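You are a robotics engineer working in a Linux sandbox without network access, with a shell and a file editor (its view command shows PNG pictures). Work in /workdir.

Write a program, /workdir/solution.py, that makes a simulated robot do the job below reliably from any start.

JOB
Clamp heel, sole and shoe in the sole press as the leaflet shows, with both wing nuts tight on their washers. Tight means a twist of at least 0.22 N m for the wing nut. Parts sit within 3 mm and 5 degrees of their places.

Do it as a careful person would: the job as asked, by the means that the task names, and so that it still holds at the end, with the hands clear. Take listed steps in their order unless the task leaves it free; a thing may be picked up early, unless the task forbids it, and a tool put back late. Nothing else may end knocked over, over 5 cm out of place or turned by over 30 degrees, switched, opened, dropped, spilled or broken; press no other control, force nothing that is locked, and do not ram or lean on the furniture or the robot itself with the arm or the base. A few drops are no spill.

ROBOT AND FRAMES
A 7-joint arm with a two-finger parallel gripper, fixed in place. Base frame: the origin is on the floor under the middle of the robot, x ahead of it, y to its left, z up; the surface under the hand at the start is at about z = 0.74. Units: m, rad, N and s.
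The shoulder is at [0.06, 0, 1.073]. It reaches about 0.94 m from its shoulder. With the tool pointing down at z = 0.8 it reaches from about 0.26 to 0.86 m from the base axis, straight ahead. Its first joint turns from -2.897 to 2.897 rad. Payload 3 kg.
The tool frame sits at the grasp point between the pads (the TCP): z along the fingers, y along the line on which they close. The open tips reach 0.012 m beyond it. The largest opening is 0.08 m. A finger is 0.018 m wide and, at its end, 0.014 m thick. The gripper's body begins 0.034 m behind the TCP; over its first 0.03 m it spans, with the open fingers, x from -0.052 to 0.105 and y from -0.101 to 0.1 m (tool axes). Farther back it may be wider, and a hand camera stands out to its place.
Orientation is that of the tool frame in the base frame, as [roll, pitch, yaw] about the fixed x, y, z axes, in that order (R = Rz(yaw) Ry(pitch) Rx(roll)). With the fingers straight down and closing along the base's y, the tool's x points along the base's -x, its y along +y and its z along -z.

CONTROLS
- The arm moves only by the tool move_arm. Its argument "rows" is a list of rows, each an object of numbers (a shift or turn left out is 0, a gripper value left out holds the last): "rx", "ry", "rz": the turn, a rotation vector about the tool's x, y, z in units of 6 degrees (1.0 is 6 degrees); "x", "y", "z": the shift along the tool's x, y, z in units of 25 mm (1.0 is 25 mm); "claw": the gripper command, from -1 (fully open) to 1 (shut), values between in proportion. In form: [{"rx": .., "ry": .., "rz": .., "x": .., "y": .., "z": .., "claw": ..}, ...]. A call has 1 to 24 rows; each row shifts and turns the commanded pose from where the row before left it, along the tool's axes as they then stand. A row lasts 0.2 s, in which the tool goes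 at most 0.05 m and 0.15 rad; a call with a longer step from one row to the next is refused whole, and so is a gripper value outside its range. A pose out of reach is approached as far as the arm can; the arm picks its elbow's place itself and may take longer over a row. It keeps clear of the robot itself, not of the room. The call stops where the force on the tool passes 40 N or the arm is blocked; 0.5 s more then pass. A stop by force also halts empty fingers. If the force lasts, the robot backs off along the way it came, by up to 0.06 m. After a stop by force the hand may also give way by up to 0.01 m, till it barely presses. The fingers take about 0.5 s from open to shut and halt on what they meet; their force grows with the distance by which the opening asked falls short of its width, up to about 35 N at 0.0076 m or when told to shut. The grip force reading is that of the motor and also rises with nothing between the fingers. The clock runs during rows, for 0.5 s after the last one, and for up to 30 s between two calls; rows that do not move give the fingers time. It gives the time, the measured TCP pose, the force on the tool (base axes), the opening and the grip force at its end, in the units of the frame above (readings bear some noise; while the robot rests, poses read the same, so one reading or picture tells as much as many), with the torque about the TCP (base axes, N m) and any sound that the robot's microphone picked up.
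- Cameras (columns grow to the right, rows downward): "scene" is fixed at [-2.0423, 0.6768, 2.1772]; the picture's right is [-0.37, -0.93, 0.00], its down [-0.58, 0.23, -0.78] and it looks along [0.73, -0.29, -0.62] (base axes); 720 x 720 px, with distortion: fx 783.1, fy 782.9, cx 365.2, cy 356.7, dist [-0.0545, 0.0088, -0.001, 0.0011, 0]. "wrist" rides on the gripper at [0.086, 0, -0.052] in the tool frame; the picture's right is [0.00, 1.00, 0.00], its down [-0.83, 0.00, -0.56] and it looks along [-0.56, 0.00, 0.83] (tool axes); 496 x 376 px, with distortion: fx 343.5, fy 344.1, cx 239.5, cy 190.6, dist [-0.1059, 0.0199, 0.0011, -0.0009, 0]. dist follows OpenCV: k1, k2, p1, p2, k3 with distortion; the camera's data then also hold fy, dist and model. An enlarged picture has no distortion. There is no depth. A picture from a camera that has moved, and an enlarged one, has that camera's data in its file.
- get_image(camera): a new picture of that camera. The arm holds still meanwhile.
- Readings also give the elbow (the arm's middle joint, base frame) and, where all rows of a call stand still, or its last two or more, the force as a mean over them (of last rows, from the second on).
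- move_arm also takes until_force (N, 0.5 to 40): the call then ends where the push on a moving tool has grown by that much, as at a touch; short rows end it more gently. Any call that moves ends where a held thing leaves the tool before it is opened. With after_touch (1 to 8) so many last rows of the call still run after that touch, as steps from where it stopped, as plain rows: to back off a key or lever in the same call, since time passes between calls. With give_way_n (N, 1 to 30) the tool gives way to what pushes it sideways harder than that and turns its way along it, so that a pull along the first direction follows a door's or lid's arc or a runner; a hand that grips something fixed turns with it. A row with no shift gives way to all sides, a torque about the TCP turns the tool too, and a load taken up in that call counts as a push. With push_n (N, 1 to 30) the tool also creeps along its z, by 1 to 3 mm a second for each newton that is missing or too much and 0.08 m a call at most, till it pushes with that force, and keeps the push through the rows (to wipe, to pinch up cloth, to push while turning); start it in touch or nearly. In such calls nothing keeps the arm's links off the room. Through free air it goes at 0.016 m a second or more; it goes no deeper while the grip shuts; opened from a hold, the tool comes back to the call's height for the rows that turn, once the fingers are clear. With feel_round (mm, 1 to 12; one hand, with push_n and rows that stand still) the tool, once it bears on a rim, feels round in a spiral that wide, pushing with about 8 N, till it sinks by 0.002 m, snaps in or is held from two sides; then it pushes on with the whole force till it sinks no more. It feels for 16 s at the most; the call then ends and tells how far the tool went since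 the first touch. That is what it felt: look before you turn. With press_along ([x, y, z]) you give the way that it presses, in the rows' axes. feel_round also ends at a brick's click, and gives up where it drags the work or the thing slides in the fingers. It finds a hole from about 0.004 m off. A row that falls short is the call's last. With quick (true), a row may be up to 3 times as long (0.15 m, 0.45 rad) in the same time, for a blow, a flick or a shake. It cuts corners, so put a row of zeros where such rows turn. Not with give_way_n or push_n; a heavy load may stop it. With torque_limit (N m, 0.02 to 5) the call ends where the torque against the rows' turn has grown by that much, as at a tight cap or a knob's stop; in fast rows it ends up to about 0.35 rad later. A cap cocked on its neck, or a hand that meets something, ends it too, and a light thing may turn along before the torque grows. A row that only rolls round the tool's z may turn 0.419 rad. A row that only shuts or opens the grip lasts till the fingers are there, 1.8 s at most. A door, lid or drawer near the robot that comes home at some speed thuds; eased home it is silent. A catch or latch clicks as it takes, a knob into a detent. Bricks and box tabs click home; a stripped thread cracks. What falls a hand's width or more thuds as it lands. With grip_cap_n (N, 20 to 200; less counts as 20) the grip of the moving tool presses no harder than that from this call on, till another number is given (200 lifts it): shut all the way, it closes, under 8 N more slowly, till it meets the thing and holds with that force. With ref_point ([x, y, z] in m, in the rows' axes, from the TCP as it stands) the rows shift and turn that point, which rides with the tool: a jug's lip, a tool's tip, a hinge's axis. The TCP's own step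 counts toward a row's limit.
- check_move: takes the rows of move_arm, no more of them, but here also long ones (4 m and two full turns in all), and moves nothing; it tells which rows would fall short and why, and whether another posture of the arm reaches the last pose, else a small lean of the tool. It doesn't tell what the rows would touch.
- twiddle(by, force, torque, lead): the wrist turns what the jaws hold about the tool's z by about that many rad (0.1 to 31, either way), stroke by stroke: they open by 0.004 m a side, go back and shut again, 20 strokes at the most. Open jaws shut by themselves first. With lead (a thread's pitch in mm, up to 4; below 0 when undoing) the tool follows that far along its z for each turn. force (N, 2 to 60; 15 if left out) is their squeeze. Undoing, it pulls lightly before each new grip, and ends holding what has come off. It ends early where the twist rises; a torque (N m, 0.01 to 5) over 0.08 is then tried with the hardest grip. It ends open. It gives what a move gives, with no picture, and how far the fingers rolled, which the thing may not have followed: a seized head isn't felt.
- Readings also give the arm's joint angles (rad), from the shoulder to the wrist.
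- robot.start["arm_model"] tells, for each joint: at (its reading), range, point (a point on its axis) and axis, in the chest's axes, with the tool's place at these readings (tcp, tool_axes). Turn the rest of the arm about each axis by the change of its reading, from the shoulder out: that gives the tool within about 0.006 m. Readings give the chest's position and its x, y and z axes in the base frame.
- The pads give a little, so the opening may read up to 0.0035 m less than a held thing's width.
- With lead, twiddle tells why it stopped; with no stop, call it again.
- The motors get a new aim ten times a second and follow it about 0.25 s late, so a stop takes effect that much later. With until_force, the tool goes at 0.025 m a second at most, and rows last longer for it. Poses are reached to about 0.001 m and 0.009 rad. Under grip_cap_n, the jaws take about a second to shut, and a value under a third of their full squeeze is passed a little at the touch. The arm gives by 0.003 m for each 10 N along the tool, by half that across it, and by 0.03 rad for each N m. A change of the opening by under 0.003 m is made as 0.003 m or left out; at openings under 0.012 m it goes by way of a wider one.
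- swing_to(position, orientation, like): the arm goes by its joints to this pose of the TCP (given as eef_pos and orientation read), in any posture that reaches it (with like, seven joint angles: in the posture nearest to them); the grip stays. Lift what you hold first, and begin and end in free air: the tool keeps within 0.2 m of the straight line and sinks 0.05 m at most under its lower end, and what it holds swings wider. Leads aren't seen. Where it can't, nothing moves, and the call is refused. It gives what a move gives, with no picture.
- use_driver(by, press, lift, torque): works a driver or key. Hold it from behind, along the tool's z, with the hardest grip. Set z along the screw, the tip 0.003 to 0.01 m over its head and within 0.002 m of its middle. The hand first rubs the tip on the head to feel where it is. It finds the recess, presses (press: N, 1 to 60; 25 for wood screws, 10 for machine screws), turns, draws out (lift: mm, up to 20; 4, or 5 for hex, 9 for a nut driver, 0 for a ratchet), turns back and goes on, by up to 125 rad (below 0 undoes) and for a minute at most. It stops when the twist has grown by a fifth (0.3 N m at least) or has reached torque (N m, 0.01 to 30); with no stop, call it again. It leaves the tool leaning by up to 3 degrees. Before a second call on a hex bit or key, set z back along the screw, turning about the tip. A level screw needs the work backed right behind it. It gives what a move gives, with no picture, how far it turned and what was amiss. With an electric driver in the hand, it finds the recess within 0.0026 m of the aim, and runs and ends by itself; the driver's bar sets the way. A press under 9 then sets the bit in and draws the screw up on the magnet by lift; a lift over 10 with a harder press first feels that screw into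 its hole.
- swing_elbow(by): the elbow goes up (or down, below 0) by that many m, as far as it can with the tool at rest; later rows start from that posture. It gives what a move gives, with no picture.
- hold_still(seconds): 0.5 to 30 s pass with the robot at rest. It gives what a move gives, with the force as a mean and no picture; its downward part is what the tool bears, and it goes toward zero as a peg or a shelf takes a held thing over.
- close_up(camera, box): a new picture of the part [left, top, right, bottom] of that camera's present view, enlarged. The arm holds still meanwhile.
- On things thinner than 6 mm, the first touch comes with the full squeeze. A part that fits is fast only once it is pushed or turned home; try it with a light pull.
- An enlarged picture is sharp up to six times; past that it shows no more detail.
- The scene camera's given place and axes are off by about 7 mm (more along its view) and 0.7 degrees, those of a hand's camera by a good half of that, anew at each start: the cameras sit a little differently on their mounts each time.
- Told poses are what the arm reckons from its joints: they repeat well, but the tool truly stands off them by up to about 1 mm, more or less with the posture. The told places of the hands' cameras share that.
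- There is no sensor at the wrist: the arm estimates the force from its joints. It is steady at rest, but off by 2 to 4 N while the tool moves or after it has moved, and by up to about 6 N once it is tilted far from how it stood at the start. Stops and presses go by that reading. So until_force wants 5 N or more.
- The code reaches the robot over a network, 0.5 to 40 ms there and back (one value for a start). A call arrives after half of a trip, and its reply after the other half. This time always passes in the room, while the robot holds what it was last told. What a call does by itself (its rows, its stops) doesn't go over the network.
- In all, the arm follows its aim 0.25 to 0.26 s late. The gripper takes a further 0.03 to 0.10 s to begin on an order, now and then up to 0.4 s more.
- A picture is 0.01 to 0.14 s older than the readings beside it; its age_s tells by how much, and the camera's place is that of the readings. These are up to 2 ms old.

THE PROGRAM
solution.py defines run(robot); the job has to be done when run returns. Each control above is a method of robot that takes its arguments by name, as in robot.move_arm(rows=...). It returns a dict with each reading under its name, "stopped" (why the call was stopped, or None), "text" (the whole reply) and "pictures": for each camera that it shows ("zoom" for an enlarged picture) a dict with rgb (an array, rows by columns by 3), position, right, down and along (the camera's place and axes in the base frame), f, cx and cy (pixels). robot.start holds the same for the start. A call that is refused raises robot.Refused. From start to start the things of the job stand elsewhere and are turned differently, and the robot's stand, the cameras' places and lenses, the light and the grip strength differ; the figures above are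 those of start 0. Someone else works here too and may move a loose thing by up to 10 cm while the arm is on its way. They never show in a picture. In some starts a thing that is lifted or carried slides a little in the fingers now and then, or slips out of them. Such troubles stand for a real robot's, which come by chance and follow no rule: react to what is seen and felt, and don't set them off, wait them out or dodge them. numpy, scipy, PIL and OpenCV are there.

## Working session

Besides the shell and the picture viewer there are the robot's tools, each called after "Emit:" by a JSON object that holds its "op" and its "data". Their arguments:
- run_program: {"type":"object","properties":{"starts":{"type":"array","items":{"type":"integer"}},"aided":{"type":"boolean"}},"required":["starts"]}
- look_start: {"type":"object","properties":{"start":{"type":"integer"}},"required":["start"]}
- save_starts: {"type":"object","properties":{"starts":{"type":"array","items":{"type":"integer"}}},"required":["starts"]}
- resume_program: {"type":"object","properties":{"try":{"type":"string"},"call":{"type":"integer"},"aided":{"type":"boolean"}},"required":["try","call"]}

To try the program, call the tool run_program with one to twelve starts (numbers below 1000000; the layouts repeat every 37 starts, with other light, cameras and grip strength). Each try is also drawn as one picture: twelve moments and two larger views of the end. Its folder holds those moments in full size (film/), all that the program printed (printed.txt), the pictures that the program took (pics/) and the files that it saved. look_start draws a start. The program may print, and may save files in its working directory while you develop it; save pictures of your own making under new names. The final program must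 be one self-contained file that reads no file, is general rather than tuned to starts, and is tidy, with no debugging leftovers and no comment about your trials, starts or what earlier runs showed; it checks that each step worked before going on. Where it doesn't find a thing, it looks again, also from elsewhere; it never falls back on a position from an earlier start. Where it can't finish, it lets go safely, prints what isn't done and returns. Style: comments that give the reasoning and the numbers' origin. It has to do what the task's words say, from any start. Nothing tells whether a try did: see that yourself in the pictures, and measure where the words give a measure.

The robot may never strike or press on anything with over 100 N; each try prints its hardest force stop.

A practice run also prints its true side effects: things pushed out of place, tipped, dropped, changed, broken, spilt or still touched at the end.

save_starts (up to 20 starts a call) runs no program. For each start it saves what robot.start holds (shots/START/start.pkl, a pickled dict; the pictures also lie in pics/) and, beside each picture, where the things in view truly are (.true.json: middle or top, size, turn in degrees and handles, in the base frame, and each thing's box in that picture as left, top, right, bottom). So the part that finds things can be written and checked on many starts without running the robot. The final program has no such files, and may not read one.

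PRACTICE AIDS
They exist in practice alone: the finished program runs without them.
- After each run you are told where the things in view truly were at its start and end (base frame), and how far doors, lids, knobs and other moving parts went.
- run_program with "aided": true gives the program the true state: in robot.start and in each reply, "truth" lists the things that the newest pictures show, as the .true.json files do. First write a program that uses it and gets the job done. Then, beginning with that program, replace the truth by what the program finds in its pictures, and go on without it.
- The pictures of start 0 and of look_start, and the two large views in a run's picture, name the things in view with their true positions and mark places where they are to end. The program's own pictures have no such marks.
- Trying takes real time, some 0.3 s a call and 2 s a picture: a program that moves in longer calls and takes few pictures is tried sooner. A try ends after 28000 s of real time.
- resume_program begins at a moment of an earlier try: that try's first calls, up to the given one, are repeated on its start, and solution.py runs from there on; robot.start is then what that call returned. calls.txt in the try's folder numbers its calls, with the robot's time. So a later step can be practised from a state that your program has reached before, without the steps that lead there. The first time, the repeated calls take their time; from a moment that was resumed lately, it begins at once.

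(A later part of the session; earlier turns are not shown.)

```bash
cd /workdir && sed -n 286,302p src/f_job.py && cat src/e_plan.py
```

```text
        if arm.reply["stopped"]:
            arm.move(shift(z=0.4) @ arm.target)
        arm.jaws(*np.arange(grasp.opening - 4, grasp.width - 5, -4), 0)
        # The pads give by up to 3.5 mm.
        if not (self.holds(grasp.width) if grasp.rough else -5 < arm.opening - grasp.width < 3):
            raise Mishap(f"the fingers missed the {part.name}")
        self.load = Thing(part.shape, shift(z=(inv(arm.pose) @ tool)[2, 3]) @ inv(grasp.pose))
        if not self.lift(part) or (tilt_of(tool @ DOWN) > 12 and not arm.move(arm.target @ shift(z=-30), pace=12)):
            raise Mishap(f"the {part.name} did not come up")

    def see_load(self, part, views):
        """Measures how the part sits in the fingers. It can slide along the pads and pivot between them."""
        if part.shape is SHOE:   # the hand hides the last, by which the shoe is known
            return
        for view in views:
            view.expect([])
        riding = [copy(view) for view in views]
from c_sight import *
from d_arm import *
# ---------------------------------------------------------------- the parts and how they can be held

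# A grip is a pair of contacts, width apart along the y of its frame. The tool may pitch about that
# line, and the contacts lie ahead mm beyond the TCP. Up to a pitch of exact, it will do for fitting
# the part into the press; other grips only serve to set a part down for a better one. In a rough
# grip the part may turn as the fingers close, so it can only be brought out into the open.
Grip = namedtuple("Grip", "frame width ahead pitch exact cost rough", defaults=(-1, 0, False))
Grasp = namedtuple("Grasp", "cost pose width exact rough by_touch opening")
# A plan takes a part with a grasp and lets it go at a pose, from which it settles at rest (None: its place).
Plan = namedtuple("Plan", "cost grasp pose rest")
NO_PLAN = Plan(np.inf, None, None, None)
HOVER = 55.0   # a grasp begins this far back along the fingers, where the camera sees the part well


class Part(Thing):
    """A loose thing with its place in the press and the ways in which it can lie about.

    It comes down from drop_in mm over its place, which clears pins or studs. Let go at a tilt of up
    to flop degrees, it rocks upright. For a part that spins, any turn about the vertical will do."""

    def __init__(self, name, shape, goal, drop_in, grips, rests=(), sides=(), flop=0, spins=False):
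        super().__init__(shape)
        self.name, self.goal, self.drop_in, self.grips = name, goal, drop_in, grips
        self.rests, self.sides, self.flop, self.spins = [np.eye(4), *rests, *sides], sides, flop, spins
        self.fitted = False

    def is_in_place(self, slack=0.0):
        """The limits leave room for the error of seeing within the 3 mm and 5 degrees allowed."""
        off = self.middle - carry(self.goal, self.shape.middle)
        if self.spins:   # what is round a stud and low enough can't be wrong
            return norm(off[:2]) < 3 and -9 < off[2] < (1.4 if self.shape is NUT else 3) and tilt_of(self.pose) < 7
        return norm(off[:2]) < 1.7 + slack and abs(off[2]) < 2.5 + slack and gap_between(self.pose, self.goal)[1] < 2.8 + slack


def parts_in_order():
    """The leaflet's order. Each place is on top of the part before."""
    across = turn(z=90)
    parts = [
        Part("heel", HEEL, shift(-87, 0, 14.6), 42,
             [Grip(shift(5, 0.6, 11), 57.5, 4, 50, 20), Grip(shift(0, 0, 11) @ across, 64, 4, 50, cost=3)]
             + [Grip(shift(2, 0.6, 11) @ turn(z=a), 62, 4, 40, rough=True) for a in (-22, 22)]),
        Part("sole", SOLE, shift(0, 0, 30.5), 28,
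             [Grip(shift(x, y, 3) @ turn(x=roll), width, 5, 40, 20, abs(roll) - (x + 15) / 8) for roll in (0, -5, 5)
              for x, y, width in ((-15, 4.5, 53), (-42, 2.5, 53), (-68, 0.8, 57.5), (-88, 0.4, 57.5))]),
        # The shoe narrows upward and holds only low down, with the palm just over the last.
        Part("shoe", SHOE, shift(0, 0, 36.3), 22,
             [Grip(shift(-35, 2.2, 29), 46, 8.5, 20, 20), Grip(shift(-62, 1, 29), 46, 8.5, 20, cost=4),
              Grip(shift(-2, 4.5, 20), 48, 8.5, 50, cost=4), Grip(shift(42, 0, 12), 72, 7, 50, cost=10)]
             + [Grip(shift(x, 2, high / 2) @ turn(x=90), high, 5, 180, cost=x / 5) for x, high in ((24, 46.5), (45, 40))],
             sides=[turn(x=116), turn(x=-116)], flop=45),
        Part("bar", BAR, shift(0, 0, BAR_TOP - 18), 37,
             [Grip(shift(x, 0, 9), 32, 3, 20, 20, abs(x - 5) / 5) for x in (5, -25, 35)]
             + [Grip(shift(x, 0, 9) @ turn(x=90), 18, 2, 180, cost=abs(x - 5) / 5) for x in (5, -24, 42)]
             + [Grip(shift(69.5, 0, -25) @ across, 22, 3, 180, cost=12)],
             [turn(y=-12), turn(x=180)], [turn(x=90), turn(x=-90)], flop=48)]
    ends = (("heel", -STUD_X), ("toe", STUD_X))   # the far end first, so that nothing is carried over a fitted one
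    parts += [Part(f"washer at the {end}", WASHER, shift(x, 0, BAR_TOP), 19,
                   [Grip(shift(z=1.7) @ turn(z=a), 26, 7.5, 50, 10) for a in range(0, 180, 20)],
                   [turn(x=25)], spins=True) for end, x in ends]
    parts += [Part(f"wing nut at the {end}", NUT, shift(x, 0, NUT_START), 9,
                   [Grip(shift(z=7), 17, 8, 40, 0), Grip(shift(z=14.5) @ across, 41.5, 5, 180, cost=4)]
                   + [Grip(shift(x, 0, 17.5), 3.4, 7, 40, cost=2) for x in (-15, 15)]
                   + [Grip(shift(z=8) @ turn(z=a), 21, 6, 50, rough=True) for a in (-45, -22, 22, 45)]
                   + [Grip(shift(x, 0, z) @ turn(y=a) @ across, width, 5, 180, rough=True)
                      for x, z, a, width in ((5.5, 11.5, -42, 35), (1.5, 14, -18, 40), (-1.5, 14, 18, 40),
                                             (-5.5, 11.5, 42, 35), (0, 8, 90, 18))],
                   [turn(x=35), turn(y=35), turn(y=19) @ turn(x=90), turn(y=-19) @ turn(x=90), turn(x=180)],
                   [turn(x=118.5), turn(x=-118.5)], flop=21, spins=True) for end, x in ends]
    return parts


CELL = 8
GRID = np.moveaxis(np.mgrid[-720:721:CELL, -400:441:CELL], 0, -1)


def height_over(relief, poses, outline):
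    """How far each of the poses has to rise for an outline that rides on it to clear the relief."""
    points = np.moveaxis(poses[..., :3, :] @ outline, -2, -1)
    cells = np.clip((points[..., :2] - GRID[0, 0]) / CELL + 0.5, 0, np.array(relief.shape) - 1).astype(int)
    return (relief[cells[..., 0], cells[..., 1]] - points[..., 2]).max(-1)


class Planner:
    """Finds grasps and ways for the hand among obstacles."""

    def __init__(self, arm, things, board, failures):
        self.arm, self.board, self.failures = arm, board, failures
        self.reserved = []   # room that has to stay free when a part is set down
        self.obstacles = placed(things + [Thing(KEEP_OUT, board), Thing(COLUMN, shift(*arm.shoulder))])

    def finger_room(self, tool, *openings):
        return clearance(placed(Thing(fingers(round(opening)), tool) for opening in openings), self.obstacles, 6.0)

    def room(self, tool, opening, load=None, least=60.0):
        """The room round hand, fingers and a load (given in the tool frame)."""
        things = [Thing(HAND, tool), Thing(fingers(round(opening)), tool)]
        return clearance(placed(things + ([Thing(load.shape, tool @ load.pose)] if load else [])), self.obstacles, least)

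    def arm_room(self, tool):
        """The room round the forearm; not a number if the pose is out of reach."""
        angles = self.arm.posture(tool)
        return np.nan if angles is None else clearance(placed([Thing(FOREARM, self.arm.forearm(angles))]), self.obstacles, 30.0)

    def failed(self, tool):
        """How often much the same pose has come to nothing."""
        return sum(np.less(gap_between(tool, T), (12, 15)).all() for T in self.failures)

    def strain(self, tool, opening):
        """What it costs to have the hand at a pose and to draw it out again; infinite if it can't be."""
        lean = norm(lean_of(tool))
        if lean > 85 or carry(tool, HAND.corners)[:, 2].min() < BENCH_TOP + 3:
            return np.inf
        room = clearance(placed([Thing(HAND, tool)]), self.obstacles, 12.0)
        hover = tool @ shift(z=-HOVER)
        way_out = [tool @ shift(z=-HOVER / 3), tool @ shift(z=-HOVER * 2 / 3)] + [shift(z=z) @ hover for z in (0, 30, 60, 90)]
        if room < 1.8 or any(self.room(T, opening, least=2.0) < 1.5 for T in way_out):
            return np.inf
        arm_room = self.arm_room(tool)
        if not arm_room > 4 or not self.arm.reaches(hover, shift(z=50) @ tool, shift(z=90) @ hover):
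            return np.inf
        return 0.1 * lean + 20 / room + (120 / arm_room - 4) + 8 * self.failed(tool) \
            + 0.05 * max(0, abs(self.arm.twist(tool) - 45) - 115)

    def grasps(self, part, thorough=False):
        """The grasps that the part allows as it lies, cheapest first. A thorough search goes in finer
        steps, and also tries the rough grips and the corners of the pads."""
        found, itself = [], placed([part])
        asides = (0, -4, 4) + (-7, 7) * thorough
        for grip, side, pitch, aside in ((grip, side, pitch, aside) for grip in part.grips if thorough or not grip.rough
                                         for side in (0, 180)
                                         for pitch in np.arange(-grip.pitch, grip.pitch + 1, 2.5 if thorough else 10)
                                         for aside in ((0,) if abs(pitch) <= grip.exact else asides)):
            line = part.pose @ grip.frame @ turn(z=side) @ turn(y=pitch) @ DOWN
            exact, tool = abs(pitch) <= grip.exact, line
            slope = np.degrees(np.arcsin(np.clip(line[2, 1], -1, 1)))
            if line[2, 2] > -0.6 or (part.spins and abs(slope) > 28):
                continue
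            if part.spins and (not exact or abs(slope) > 16):   # level jaws let both fingertips reach the ground
                exact, tool = False, line @ turn(*(-slope * unit(np.cross([0, 1, 0], line[2, :3]))))
            for back in np.arange(grip.ahead, 11.6, 0.75):
                T = tool @ shift(aside, 0, -back)
                contacts = carry(inv(T) @ line, [(0, -grip.width / 2, 0), (0, grip.width / 2, 0)])
                on_pad = min(12 - contacts[:, 2].max(), 9 - abs(contacts[:, 0]).max())
                if on_pad < 0.5:
                    break
                need = -0.8 if on_pad < 1.3 else 0.1   # at the very tips, touch decides
                for spare in (18, 10) + (6,) * thorough:
                    opening = min(80, grip.width + spare)
                    room = self.finger_room(T, opening, grip.width - 4)   # the pads give
                    if room > need:
                        break
                hand = placed([Thing(HAND, T)])
                if room > need and clearance(hand, itself + self.obstacles, 2.0) > 1.8:
                    cost = grip.cost + self.strain(T, opening) + 8 / on_pad + 3 / (1 + abs(room)) + 0.1 * abs(pitch) * exact + 20 / spare
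                    by_touch = (on_pad < 3 and room < 1.5) or clearance(hand, itself) < 3
                    if cost < np.inf:
                        found.append(Grasp(cost, inv(part.pose) @ T, grip.width, exact, grip.rough, by_touch, opening))
                    break
        return sorted(found, key=lambda grasp: grasp.cost)

    def release_cost(self, grasp, pose):
        """What it costs to let go at a pose. Fingertips that stand out below the part may land first."""
        tool = pose @ grasp.pose
        if carry(tool, HAND.corners)[:, 2].min() > 2:
            for short in (0, 2, 4.5):
                room = self.finger_room(shift(z=short) @ tool, grasp.width, grasp.width + 9)
                if room > 0:
                    return short + 2 / (1 + room) + self.strain(tool, grasp.width + 9)
        return np.inf

    def goal_for(self, part, grasp):
        """The cheapest way to fit the part with a grasp, as (cost, pose)."""
        if not grasp.exact:
            return np.inf, None
        goals = [part.goal]
        if part.spins:   # a nut goes on with the wrist wound back, ready for the first turn
            twists = (180, 160) if part.shape is NUT else range(-30, 91, 30)
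            goals = [part.goal @ turn(z=twist - self.arm.twist(part.goal @ grasp.pose)) for twist in twists]
        return min(((self.release_cost(grasp, goal), goal) for goal in goals), key=lambda entry: entry[0])

    def direct(self, part, grasps):
        """The best way to take the part straight to its place."""
        best = NO_PLAN
        for grasp in grasps:
            if grasp.cost + 2.5 < best.cost:
                cost, goal = self.goal_for(part, grasp)
                if grasp.cost + cost < best.cost:
                    best = Plan(grasp.cost + cost, grasp, goal, None)
        return best

    def above(self, level):
        return [body for body in self.obstacles + self.reserved if body[3][2] > level + 0.5]

    def spots(self, part, attitude, count):
        """Free poses on the board, or on the bench beside it, for a part in that attitude, each with a
        cost. The best are near the part and at an easy reach."""
        attitude = shift(z=-carry(attitude, part.shape.corners)[:, 2].min()) @ attitude
        places = carry(self.board, [(x, y, BENCH_TOP * (abs(x) > 420)) for x in range(-470, 491, 20) for y in range(-170, 71, 20)
                                    if not 400 < abs(x) < 460])
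        space = np.clip(distance_to(self.above(0), places + [0, 0, 4]), 1, 80)
        costs = norm(places - part.middle, axis=1) / 100 + 200 / space + 3 * (places[:, 2] < 0) \
            + abs(norm((places - self.arm.shoulder)[:, :2], axis=1) - 480) / 100
        spots = []
        for cost, place in sorted(zip(costs[space > 15], places[space > 15].tolist())):
            if len(spots) < count and all(norm(spot[:3, 3] - place) > 60 for _, spot in spots):
                for yaw in range(0, 360, 30):
                    there = Thing(part.shape, shift(*place) @ turn(z=yaw) @ attitude)
                    corners = carry(inv(self.board) @ there.pose, 0.8 * part.shape.corners) * [1, 1, 0] + [0, 0, place[2]]
                    if BOARD.solids[place[2] < 0].distance(corners).max() < 0.1 and \
                            clearance(placed([there]), self.above(place[2]), 13.0) > 12:
                        spots.append((cost, there.pose))
        return spots

    def set_down(self, part, grasps, spots, flop, next_cost):
        """The cheapest way to one of the spots, counting what the next step from there costs. The part
        may be let go tipped onto its far edge; it then slides off the finger by up to 5 mm."""
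        options, base = [], part.shape.corners[abs(part.shape.corners[:, 2]) < 0.5]
        for grasp in grasps[:60]:
            away = unit(grasp.pose[:3, 2] * (part.spins, 1, 0))   # the bar can only rock about its long edge
            edge = away * (base @ away).max()
            for tilt in np.linspace(0, flop, 7) if flop and grasp.pose[2, 2] > -0.85 else (0,):
                tipped = shift(*edge - away * min(5, tilt / 5)) @ turn(*(tilt * np.cross([0, 0, 1], away))) @ shift(*-edge)
                for cost, spot in spots:
                    cost += grasp.cost + 12 * (tilt / max(flop, 1)) ** 2
                    tool = spot @ tipped @ grasp.pose
                    if tilt_of(tool @ DOWN) < 85 and carry(tool, HAND.corners)[:, 2].min() > 2:
                        options.append((cost + 0.1 * tilt_of(tool @ DOWN), cost, grasp, spot @ tipped, spot))
        best, after = NO_PLAN, {}
        for bound, cost, grasp, pose, spot in sorted(options, key=lambda entry: entry[0])[:4000]:
            if len(after) > (60 if next_cost == self.direct else 12):   # looking two steps ahead takes long
                break
            if bound + 2 + after.get(id(spot), min(after.values(), default=0)) < best.cost - 1 or best is NO_PLAN:
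                cost += self.release_cost(grasp, pose) if after.get(id(spot), 0) < np.inf else np.inf
                if cost < np.inf and id(spot) not in after:
                    there = copy(part)
                    there.pose = spot
                    after[id(spot)] = next_cost(there, self.grasps(there)).cost
                if cost + after.get(id(spot), 0) < best.cost:
                    best = Plan(cost + after[id(spot)], grasp, pose, spot)
        return best

    def detour(self, part, grasps):
        """Sets the part upright where a direct move can follow. The hand may have to lean far for that,
        which it can only do high up: the bar has its stands, a nut the top of the fitted bar."""
        if part.shape is BAR and not self.reserved:
            spots = [(0, self.board @ shift(0, STAND_Y, STAND_TOP) @ turn(z=yaw)) for yaw in (0, 180)]
        else:
            spots = self.spots(part, part.rests[part.shape is BAR], 60)
        if part.shape is NUT and tilt_of(part.pose) > 60:
            spots += [(6, shift(x, 0, BAR_TOP) @ turn(z=yaw)) for x in (0, 90) for yaw in range(0, 360, 15)]
        return self.set_down(part, [grasp for grasp in grasps if not grasp.rough], spots, part.flop, self.direct)

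    def plan(self, part, aside=False):
        """The next move for a part: to its place (unless it is to go aside), else to stand it up for a
        better grasp, else out into the open, as it lies or on its side."""
        grasps = self.grasps(part) or self.grasps(part, thorough=True)
        plan = NO_PLAN if aside else self.direct(part, grasps)
        if plan.cost > 20:
            plan = min(plan, self.detour(part, grasps), key=lambda plan: plan.cost + 8 * (plan.rest is not None))
        for attitude in (shift(*-part.pose[:3, 3]) @ part.pose, *part.sides)[int(tilt_of(part.pose) > 135):]:
            if plan is NO_PLAN and grasps:
                plan = self.set_down(part, grasps, self.spots(part, attitude, 20), 0, self.detour)
        return plan

    def openness(self, place):
        """The room round a place for the fingers and, higher up, the hand; best in front of the press."""
        room = distance_to(self.above(0), np.array([[*place[:2], z] for z in (7, 70)]))
        return np.minimum(room, (35, 100)).sum() - max(abs(place[1] + 90), 60) / 2

    def stroke(self, part):
        """For a part that offers no grasp: how the shut fingertips move it toward open ground, from behind
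        or else from on top. Gives the tool's first pose, the shift from there, and whether it is on top."""
        itself, steps = placed([part]), np.linspace(0, 1, 7)[:, None]
        low = *part.middle[:2], (carry(part.pose, part.shape.corners)[:, 2].min() + part.middle[2]) / 2
        ways = [carry(turn(z=angle), (length, 0, 0)) for length in (15, 30, 50, 80) for angle in range(0, 360, 15)]
        ways = [way for way in ways if clearance(placed(
            Thing(part.shape, shift(*step + (0, 0, 2)) @ part.pose) for step in steps[1:] * way), self.obstacles, 1.0) > -1]
        ways.sort(key=lambda way: -self.openness(part.middle + way))
        tips = [tool_at(0, 0, 0, heading) @ turn(y=pitch) @ shift(9 * np.sign(pitch), 0, -12)
                for pitch in (0, -12, 12, -24, 24, -32, 32, 40) for heading in range(0, 360, 15)]
        for way, on_top, tip in product(ways[:1 + len(ways) // 2], (False, True)[part.shape is WASHER:], tips):
            out = np.array([0, 0, 1]) if on_top else -unit(way)
            T = shift(*low + out * (part.shape.size / 2 + 30)) @ tip
            for _ in range(6):
                T = shift(*out * (3 * (not on_top) - clearance(placed([Thing(fingers(0), T)]), itself, 99.0))) @ T
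            if not self.failed(T) and all(self.finger_room(shift(*step) @ T, 0) > 0.5 for step in steps * way) and \
                    all(self.strain(shift(*step) @ T, 0) < np.inf for step in steps[::2] * way) and \
                    clearance(placed([Thing(HAND, T)]), itself, 2.0) > 1.8:
                return T, shift(*way), on_top
        return None, None, False

    def relief(self, margin):
        """How high the things stand over the bench, in cells, with a margin all round."""
        tops = np.full(GRID.shape[:2], BENCH_TOP, np.float32)
        for _, planes, low, high in self.obstacles:
            if high[2] < 300:   # the hand never has to pass over anything taller
                patch = tuple(slice(*np.searchsorted(line, (a - CELL, b + CELL)))
                              for line, a, b in zip((GRID[:, 0, 0], GRID[0, :, 1]), low, high))
                roof = planes[planes[:, 2] > -0.01]
                top = ((0.7 * CELL - GRID[patch] @ roof[:, :2].T - roof[:, 3]) / np.maximum(roof[:, 2], 1e-3)).min(2)
                tops[patch] = np.maximum(tops[patch], np.minimum(top, high[2]))
        width = 2 * round(margin / CELL) + 1
        return cv2.dilate(tops, cv2.getStructuringElement(cv2.MORPH_ELLIPSE, (width, width))) + margin

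    def low_way(self, start, goal, outline):
        """Poses between start and goal along which a load can stay low, and away from the leaflet and the
        bench's edge, so that it comes to no harm if it slips. The search is over turn, bearing and reach."""
        hub = shift(*self.arm.shoulder[:2])
        turns = [start] + self.arm.between(start, goal, np.inf, 20)
        turns = [turn(z=-self.arm.bearing(T[:3, 3])) @ shift(*-T[:3, 3]) @ T for T in turns]
        ends = np.array([(self.arm.bearing(T[:3, 3]), norm((T - hub)[:2, 3])) for T in (start, goal)]).T
        bearings = np.arange(ends[0].min() - 14, ends[0].max() + 14, 2)
        reaches = np.arange(min(*ends[1], 340), max(*ends[1], 660) + 8, 16)
        places = np.array([hub @ turn(z=bearing) for bearing in bearings])[:, None] @ np.array([shift(r) for r in reaches])
        poses = places @ np.array(turns)[:, None, None]
        relief = self.relief(24)
        heights = np.array([height_over(relief, layer, outline) for layer in poses])
        risk = (1 + (heights - heights.min()) / 20) * np.maximum(1, abs(poses[..., 1, 3] + 65) / 30 - 1.5)
        risk *= np.where((abs(poses[..., :2, 3]) < (190, 80)).all(-1), 4, 1)   # on the press it would be hard to get at
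        number = np.arange(risk.size).reshape(risk.shape)
        links = []
        for step in ((1, 0, 0), (0, 1, 0), (0, 0, 1), (0, 1, 1), (0, 1, -1), (1, 1, 0), (1, -1, 0)):
            other = np.roll(np.pad(number, 1, constant_values=-1), step, (0, 1, 2))[1:-1, 1:-1, 1:-1]
            a, b = number[other >= 0], other[other >= 0]
            links.append(((risk.flat[a] + risk.flat[b]) * (16 * norm(step) + abs(heights.flat[a] - heights.flat[b])), a, b))
        costs, a, b = map(np.concatenate, zip(*links))
        first, last = (number[i, abs(bearings - ends[0, i]).argmin(), abs(reaches - ends[1, i]).argmin()] for i in (0, -1))
        onward = dijkstra(coo_matrix((costs, (a, b)), (risk.size,) * 2), False, last, True)[1]
        way = [first]
        while way[-1] != last:
            way.append(onward[way[-1]])
        return [shift(z=min(start[2, 3], goal[2, 3])) @ T for T in poses.reshape(-1, 4, 4)[way[3:-2:3]]]

    def route(self, start, goal, opening, load):
        """Poses that lead up from start, over all things on the way and down to goal."""
        riders = [Thing(HAND, np.eye(4)), Thing(fingers(round(opening)), np.eye(4))] + [load] * bool(load)
        outline = np.hstack([body[0] for body in placed(riders)])
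        outline = outline[:, np.unique(outline // [[14], [14], [6], [1]], axis=1, return_index=True)[1]]
        path = [start]
        for T in (self.low_way(start, goal, outline[:, outline[2] > -70]) if load else []) + [goal]:
            path += self.arm.between(path[-1], T, 30)
        own = np.array(path)[:, 2, 3]
        needed = own + height_over(self.relief(16 if load else 24), np.array(path), outline)
        for i, T in enumerate(path):   # the forearm, too, can hang as low as the studs
            z = max(own[i], needed[i])
            while z - 210 * T[2, 2] < 350 and self.arm_room(shift(z=z - own[i]) @ T) < 15:
                needed[i] = z = z + 15
        heights = np.max([own, needed, np.r_[needed[1:], 0], np.r_[0, needed[:-1]]], axis=0)
        heights = np.minimum(np.maximum.accumulate(heights), np.maximum.accumulate(heights[::-1])[::-1])
        return [shift(z=rise) @ T for rise, T in zip(heights - own, path)] + [goal]
```

```bash
cd /workdir && cat src/c_sight.py
```

```text
from b_models import *
# ---------------------------------------------------------------- seeing

# With the board scaled to BOARD_COLOUR, each material keeps to one curve from shade to light:
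# red minus green and green minus blue at these levels of green, then the range of green.
BOARD_COLOUR = np.array([146.0, 131, 105])
LEVELS = (0, 20, 50, 100, 170)
COLOURS = {
    "wood": ((0, 7, 12, 14.5, 15), (0, 9, 16, 24, 28), (0, 300)),
    "tan": ((0, 17, 26, 30, 27), (0, 14, 26, 38, 50), (15, 300)),
    "brass": ((3, 14, 20, 25, 25), (0, 17, 37, 65, 85), (8, 300)),
    "yellow": ((0, 3, 7, 11, 13), (0, 17, 40, 70, 85), (70, 300)),
    "brown": ((4, 15, 15, 14, 14), (0, 7, 6, 5, 5), (5, 70)),
    "red": ((25, 50, 74, 90, 90), (0, 9, 15, 20, 20), (0, 130)),
    "green": ((0, -5, -9, -11, -10), (0, 1, 2, 2, 2), (15, 170)),
    "grey": ((0, 1, 1, 1, 0), (0, 0, 0, 0, -2), (0, 300)),
}
NAMES = list(COLOURS)


def colour_gain(pictures):
    """The factors that bring the light wood in the pictures to BOARD_COLOUR."""
    pixels = np.vstack([rgb[::4, ::4].reshape(-1, 3) for rgb in pictures]) + 1.0
    red, blue = pixels[:, 0] / pixels[:, 1], pixels[:, 2] / pixels[:, 1]
    wood = pixels[(red > 1.02) & (red < 1.3) & (blue > 0.66) & (blue < 0.92)]
    if len(wood) < 100:
        return np.ones(3)
    return BOARD_COLOUR / np.median(wood[wood[:, 1] >= np.percentile(wood[:, 1], 30)], axis=0)


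def pick_up(image, places):
    """The image's values at places (..., 2) between the pixels."""
    flat = places.reshape(-1, 1, 2).astype(np.float32)
    values = [cv2.remap(image, flat[i:i + 30000], None, cv2.INTER_LINEAR, borderMode=cv2.BORDER_REPLICATE)
              for i in range(0, len(flat), 30000)]
    return np.concatenate(values or [[]]).reshape(places.shape[:-1] + image.shape[2:])


class View:
    """An undistorted picture of the hand camera, with the poses of camera and tool in the press frame."""

    def __init__(self, picture, tool, mount, opening, gain):
        self.rgb, self.f = picture["rgb"], picture["f"]
        self.centre = np.array([picture["cx"], picture["cy"]]) - 0.5
        self.size = np.array(self.rgb.shape[1::-1])
        self.tool, self.camera, self.opening = tool, tool @ mount, opening
        self.balance(gain)

    def balance(self, gain):
        """Works out for each pixel how likely each material is."""
        self.image = cv2.GaussianBlur((self.rgb * gain).astype(np.float32), (0, 0), 0.8)
        smooth = cv2.GaussianBlur(self.image, (0, 0), 0.7)
        smooth[(self.rgb.min(2) > 200) & (np.ptp(self.rgb, axis=2) < 22)] = 250 * gain[0]   # glaring white has no cast left
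        red, green, blue = cv2.split(smooth)
        odds = []
        for warm, yellow, (darkest, lightest) in COLOURS.values():
            warm, yellow = np.interp(green, LEVELS, warm), np.interp(green, LEVELS, yellow)
            expected = np.minimum(green + warm, 255 * gain[0])   # red is the first to be overexposed
            misfit = ((red - expected) / (2.5 + 0.1 * abs(warm))) ** 2 \
                + ((green - blue - yellow) / (3 + 0.12 * abs(yellow))) ** 2 \
                + ((green - np.clip(green, darkest, lightest)) / 6) ** 2
            odds.append((1 + misfit / 6) ** -6 / (1 + 0.02 * abs(warm) + 0.02 * abs(yellow)))
        self.share = dict(zip(NAMES, (odds / (sum(odds) + 1e-4)).astype(np.float32)))

    def project(self, points):
        """Pixel places and depths of points in the press frame."""
        seen = carry(inv(self.camera), points)
        return seen[..., :2] / np.maximum(seen[..., 2:], 1) * self.f + self.centre, seen[..., 2]

    def rays(self, places):
        ahead = np.concatenate([(places - self.centre) / self.f, np.ones_like(places[..., :1])], -1)
        return ahead @ self.camera[:3, :3].T

    def paint(self, things, grow=0.0):
        """Depth and colour number of the things at every second pixel."""
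        pixels = np.dstack(np.meshgrid(*(np.arange(0.0, n, 2) for n in self.size)))
        depth, colour = np.full(pixels.shape[:2], 1e6, np.float32), np.full(pixels.shape[:2], -1)
        for thing in things:
            eye = carry(inv(thing.pose), self.camera[:3, 3])
            for solid in thing.shape.solids:
                places, far = self.project(carry(thing.pose, solid.corners))
                margin = 2 + 2 * grow * self.f / max(far.min(), 1) + 1e6 * (far.min() < 1)
                (u0, v0), (u1, v1) = np.clip([places.min(0) - margin, places.max(0) + margin], 0, 2000).astype(int) // 2
                patch = np.s_[v0:v1, u0:u1]
                if depth[patch].size:
                    rays = self.rays(pixels[patch].reshape(-1, 2)) @ thing.pose[:3, :3]
                    met = solid.hit(eye, rays, grow).reshape(depth[patch].shape)
                    colour[patch][met < depth[patch]] = NAMES.index(solid.looks) if solid.looks else -1
                    depth[patch] = np.minimum(depth[patch], met)
        return depth, colour

    def expect(self, things, slack=1.5):
        """Notes where the fingers and known things hide the view, and whose colour they account for."""
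        depth, colour = self.paint(things, 0.5)
        hand = self.paint([Thing(fingers(round(self.opening)), self.tool)], slack)[0]
        colour[hand < depth] = NAMES.index("grey")
        self.depth = cv2.erode(np.minimum(depth, hand), np.ones((3, 3)))
        self.taken = {name: cv2.dilate(np.float32(colour == k), np.ones((3, 3))) for k, name in enumerate(NAMES)}

    def shows(self, points):
        """Pixel places and depths of points, and whether each is in the picture and not hidden."""
        places, depth = self.project(points)
        inside = (places > 3).all(-1) & (places < self.size - 4).all(-1) & (depth > 20)
        u, v = np.moveaxis(np.clip(places, 0, self.size - 2).round().astype(int) // 2, -1, 0)
        return places, depth, inside & (depth < self.depth[v, u] + 3 + 4 * depth / self.f)

    def match(self, shape, pose, reach, by_colour):
        """Seeks the shape's edges up to reach mm to either side of where the pose puts them.

        Gives the edge points, the directions of search, the distances found and their weights. By
        colour only the outline is sought, which is sure from afar; else every edge, which is exact."""
        index, colour = shape.edges_from(carry(inv(pose), self.camera[:3, 3]))
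        points = carry(pose, shape.points[index])
        places, depth, keep = self.shows(points)
        keep &= (colour != "") | (not by_colour)
        if not keep.any():
            return np.zeros((0, 3)), np.zeros((0, 3)), np.zeros(0), np.zeros(0)
        index, colour, points, places, depth = index[keep], colour[keep], points[keep], places[keep], depth[keep]
        out = unit(np.cross(points - self.camera[:3, 3], shape.along[index] @ pose[:3, :3].T))
        out[(out * (shape.normals[index].sum(1) @ pose[:3, :3].T)).sum(1) < 0] *= -1
        across = (out @ self.camera[:3, :3])[:, :2]
        scale, across = norm(across, axis=1) * depth / self.f, unit(across)
        span = max(2.0, reach / np.median(scale))
        pace = max(0.5, span / 16)
        half = 5 if by_colour else 1
        steps = np.arange(-np.ceil(span / pace) - half - 1, np.ceil(span / pace) + half + 2) * pace
        lines = places[:, None] + across[:, None] * steps[:, None]
        if by_colour:
            values = np.zeros(lines.shape[:2])
            for name in set(colour):
                own = lines[colour == name]
                values[colour == name] = pick_up(self.share[name], own) * (pick_up(self.taken[name], own) < 0.5)
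            sums = np.cumsum(values, 1) - values / 2
            change = (2 * sums[:, half:-half] - sums[:, :-2 * half] - sums[:, 2 * half:]) / half / 0.6
        else:
            aside = across[:, None, ::-1] * [1.5, -1.5]
            values = sum(pick_up(self.image, lines + k * aside) for k in (-1, 0, 1)) / 3
            change = norm(values[:, 2:] - values[:, :-2], axis=2) / 8
        steps = steps[half + 1:-half - 1]
        before, here, after = change[:, :-2], change[:, 1:-1], change[:, 2:]
        peaks = here * ((here > before) & (here >= after))
        best = np.arange(len(points)), (peaks * np.exp(-0.8 * (steps / span) ** 2)).argmax(1)
        fine = (before - after)[best] / np.minimum((before - 2 * here + after)[best], -1e-6) / 2
        found = (steps[best[1]] + np.clip(fine, -1, 1) * pace) * scale
        return points, out, found, np.clip(1.4 * peaks[best] - 0.4, 0, 1)


def motion(axes, lever):
    """Turns small shifts and turns (degrees) on given axes into those of a point lever away from them."""
    return np.block([[axes, np.radians(np.cross(axes.T, lever).T)], [np.zeros((3, 3)), axes]])


FREE = (30, 30, 30, 20, 20, 20)      # how far a fit may go: mm along x, y, z, then degrees about them
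STANDING = (30, 30, 3, 0, 0, 20)
SLIDING = (30, 30, 0, 0, 0, 20)


def fit(shape, pose, views, spread, reach, mount_spread=(0,) * 6, about=None):
    """Fits a pose that is up to reach mm off to the views. The spread counts on the axes of about, if
    given. With mount_spread it also corrects the camera's place on the hand, in all views alike."""
    rounds = [(r, True) for r in np.geomspace(reach, 2.5, int(2 + reach ** 0.5)) if reach > 2] \
        + [(1.6, False), (1.2, False), (0.8, False), (0.8, False)]
    spread, gone = np.r_[spread, mount_spread], np.zeros(12)
    jitter = np.diag([0.25] * 3 + [0.04] * 3) ** 2   # what each view's own pose is off by
    for reach, by_colour in rounds:
        middle = carry(pose, shape.middle)
        axes = shift(*middle) if about is None else about
        own = motion(axes[:3, :3], middle - axes[:3, 3])
        matches = [view.match(shape, pose, reach, by_colour) for view in views]
        step = np.zeros(12)
        for _ in range(4):
            stiffness, pull = np.eye(12), -gone
            for view, (points, out, found, weight) in zip(views, matches):
                link = np.c_[own, -motion(view.camera[:3, :3], middle - view.camera[:3, 3])] * spread
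                slope = np.c_[out, np.radians(np.cross(points - middle, out))]
                miss = found - slope @ link @ step
                weight = weight / (1 + (miss / (0.1 + reach / 3)) ** 2) / (0.5 + reach / 3) ** 2
                H, g = slope.T * weight @ slope, slope.T @ (weight * found)
                soften = link.T @ inv(np.eye(6) + H @ jitter)
                stiffness, pull = stiffness + soften @ H @ link, pull + soften @ g
            step = np.linalg.solve(stiffness, pull)
        gone = gone + step
        pose = axes @ nudge((step * spread)[:6]) @ inv(axes) @ pose
        for view in views:
            view.camera = view.camera @ nudge((step * spread)[6:])
    return pose


def agreement(shape, pose, views):
    """From 0 to 1: how well colours fill the shape and end at its outline, and edges lie on its edges."""
    filled = area = met = sought = 0.0
    for view in views:
        depth, colour = view.paint([Thing(shape, pose)])
        scale = np.median(depth[depth < 1e6]) / view.f if depth.min() < 1e6 else 1
        band = 2 * int(min(shape.size / 5, 15) / scale / 2) + 1
        around = (cv2.dilate(np.uint8(colour >= 0), np.ones((band, band))) > 0) & (depth == 1e6)
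        for name in shape.colours:
            share, own = view.share[name][::2, ::2], (colour == NAMES.index(name)) & (depth < view.depth + 3)
            filled += share[own].sum() * scale ** 2
            area += (own.sum() + share[around & (view.taken[name] == 0)].sum()) * scale ** 2
        found, weight = view.match(shape, pose, 2, False)[2:]
        met += (np.sqrt(weight) * (abs(found) < 0.45 + 0.6 * scale)).sum()
        sought += len(found)
    return np.sqrt(filled / (area + 1) * met / (sought + 5))


def preference(shape, pose, other, views):
    """The area (mm²) whose colour speaks for one pose rather than the other, less that which speaks against."""
    area = 0.0
    for view in views:
        for T, sign in ((pose, 1), (other, -1)):
            depth, colour = view.paint([Thing(shape, T)])
            for name in shape.colours:
                own = (colour == NAMES.index(name)) & (depth < view.depth + 3) & (view.taken[name] == 0)
                area += sign * ((2 * view.share[name][::2, ::2][own] - 1) * (2 * depth[own] / view.f) ** 2).sum()
    return area


def footprint(shape, rest):
    """Points just under the top of a resting shape, by colour, and points beside it; from its middle."""
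    place = rest @ shift(*-shape.middle)
    corners = carry(place, shape.corners)
    border = min(shape.size / 8, 10)
    low, high = corners.min(0) - 2 * border, corners.max(0) + 2 * border
    cell = np.sqrt(np.prod((high - low)[:2]) / 900)
    grid = np.mgrid[low[0]:high[0]:cell, low[1]:high[1]:cell, 0:1].reshape(3, -1).T
    eye = np.array([0, 0, 1e5])
    hits = np.array([s.hit(carry(inv(place), eye), (grid - eye) @ rest[:3, :3]) for s in shape.solids])
    inside = hits.min(0) < np.inf
    tops = eye + (grid - eye)[inside] * hits.min(0)[inside, None] - [0, 0, 1.5]
    colour = np.array([s.colour or "" for s in shape.solids])[hits.argmin(0)[inside]]
    main = tops[colour == shape.colours[0]]
    away = norm(grid[:, None, :2] - main[:, :2], axis=2)
    beside = np.c_[grid[:, :2], main[away.argmin(1), 2]][abs(away.min(1) - 1.3 * border) < cell]
    groups = [(name, tops[colour == name], weight) for name, weight in zip(shape.colours, (1, 0.3))]
    return [(name, points[::1 + len(points) // 40], weight)
            for name, points, weight in groups + [(shape.colours[0], beside, -0.8)] if len(points)]


def presence(views, name, points):
    """How surely a colour is at points in space: its least share in the views that show them."""
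    least = np.full(points.shape[:-1], 2.0)
    for view in views:
        places, _, shown = view.shows(points)
        share = view.share[name].copy()
        share[cv2.resize(view.taken[name], share.shape[::-1]) > 0] *= 0.4
        least[shown] = np.minimum(least[shown], pick_up(share, places[shown]))
    return np.where(least > 1, 0.3, least)


def guesses(shape, rests, views, low, high, ground, count=6):
    """Likely poses within a box: many are thrown over the shape's colour, and the best are varied."""
    chance, name, seeds = np.random.default_rng(0), shape.colours[0], []
    for view in views:
        mask = (view.share[name][::2, ::2] > 0.5) & (view.taken[name] == 0)
        if mask.any():
            # A patch counts no more than the shape could cover, so that large ones don't take all throws.
            eye, patch = view.camera[:3, 3], cv2.connectedComponents(np.uint8(mask))[1][mask]
            odds = 1 / np.maximum(np.bincount(patch)[patch], 0.1 * (shape.size * view.f / eye[2]) ** 2)
            rays = view.rays(chance.choice(np.argwhere(mask)[:, ::-1] * 2.0, 8000, p=odds / odds.sum()))
            seeds.append(eye + rays * ((chance.uniform(low[2], high[2], 8000) - eye[2]) / rays[:, 2])[:, None])
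    seeds = np.vstack(seeds + [np.zeros((0, 3))])
    seeds = seeds[((seeds > low) & (seeds < high)).all(1)]
    seeds = seeds[presence(views, name, seeds) > 0.35]
    if ground:
        seeds = seeds[distance_to(ground, seeds) < 0.6 * shape.size]
    found = []
    for rest in rests * (len(seeds) > 0):
        groups = footprint(shape, rest)
        turns = Rotation.from_euler("z", chance.uniform(0, 360, (3000, 1)), degrees=True)
        places = chance.choice(seeds, 3000) - turns.apply(chance.choice(groups[0][1], 3000))
        loose = np.ones(6)
        if not ground:
            places[:, 2], loose[2:5] = shape.middle[2], 0
        for width in (1, 0.7, 0.5, 0.3, 0.2, 0):
            axes = turns.as_matrix().swapaxes(1, 2)
            score = sum(weight * presence(views, colour, places[:, None] + points @ axes).mean(1)
                        for colour, points, weight in groups)
            ends = places[:, None] + np.array([[0.5, 0, 0], [-0.5, 0, 0]]) * shape.size @ axes
            best, left = [], score.copy()
            for _ in range(count + 6):   # the best ones that differ from each other
                best.append(left.argmax())
                left[norm(ends - ends[best[-1]], axis=2).max(1) < shape.size / 4] = -9
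            if width:
                again = np.repeat(best, 60)
                vary = chance.normal(size=(len(again), 6)) * width * loose
                vary[::60] = 0
                places = places[again] + vary[:, :3] * (2 + shape.size / 25)
                turns = Rotation.from_rotvec(vary[:, 3:] * [3, 3, 10], degrees=True) * turns[again]
        for i in best:
            pose = shift(*places[i]) @ turn(*turns[i].as_rotvec(degrees=True)) @ rest @ shift(*-shape.middle)
            found.append((score[i], pose))
    found.sort(key=lambda entry: -entry[0])
    return [pose for score, pose in found[:count] if score > 0.3]


def best_of(shape, poses, views):
    """The pose that agrees best, as (agreement, pose)."""
    return max(((agreement(shape, pose, views), pose) for pose in poses), key=lambda entry: entry[0],
               default=(0.0, None))


def seek_near(thing, views):
    """Seeks a large, upright thing up to some 130 mm from where it is thought to be, as (agreement, pose)."""
    pose = thing.pose
    for reach, steps in ((70, [(x, y) for x in (-70, 0, 70) for y in (-50, 50)]), (16, [(x, 0) for x in range(-140, 141, 20)])):
        poses = [fit(thing.shape, pose @ shift(*step), views, SLIDING, reach) for step in steps]
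        score, pose = best_of(thing.shape, poses, views)
    return score, pose


def recognise(shape, rests, views, low, high, known=(), hints=()):
    """Finds a shape within a box, as (agreement, pose). It lies on or against the known things; with
    none, it stands upright at height zero. Hints are poses to try besides the guesses."""
    reach, spread, ground = min(12, shape.size / 7), FREE if known else STANDING, placed(known)
    poses, likely = [], guesses(shape, rests, views, low, high, ground)
    if shape is SHOE:   # on its side, it shows each view another patch of yellow
        likely += [pose for rest in rests[1:] for view in views for pose in guesses(shape, [rest], [view], low, high, ground, 2)]
    for guess, far in [(pose, reach) for pose in likely] + [(pose, far) for pose in hints for far in (2, reach)]:
        found = Thing(shape, fit(shape, guess, views, spread, far))
        for _ in range(3):   # one view alone tells heights badly: what floats goes down its line of sight
            gap = clearance(placed([found]), ground) if known else 0
            eyes = [view.camera[:3, 3] for view in views if view.shows(found.middle)[2]]
            rests_there = -12 < gap < 6   # the shapes have no holes, so a stud seems to be inside them
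            poses += [found.pose] * bool(rests_there)
            if rests_there or not eyes:
                break
            sunk = shift(*gap * unit(found.middle - np.mean(eyes, 0))) @ found.pose
            found.pose = fit(shape, sunk, views, np.multiply(spread, (1, 1, 0, 1, 1, 1)), 2)
    pose = best_of(shape, poses, views)[1]
    if pose is None:
        return 0.0, None
    score, pose = best_of(shape, [pose, fit(shape, pose, views, spread, 2)], views)
    for twin in shape.twins:   # in a close contest only the places where the two differ count
        rival = best_of(shape, [fit(shape, pose @ twin, views, spread, reach)], views)
        lead = score - rival[0]
        if (lead if abs(lead) > 0.06 else preference(shape, pose, pose @ twin, views)) < 0:
            score, pose = rival
    return score, pose
```

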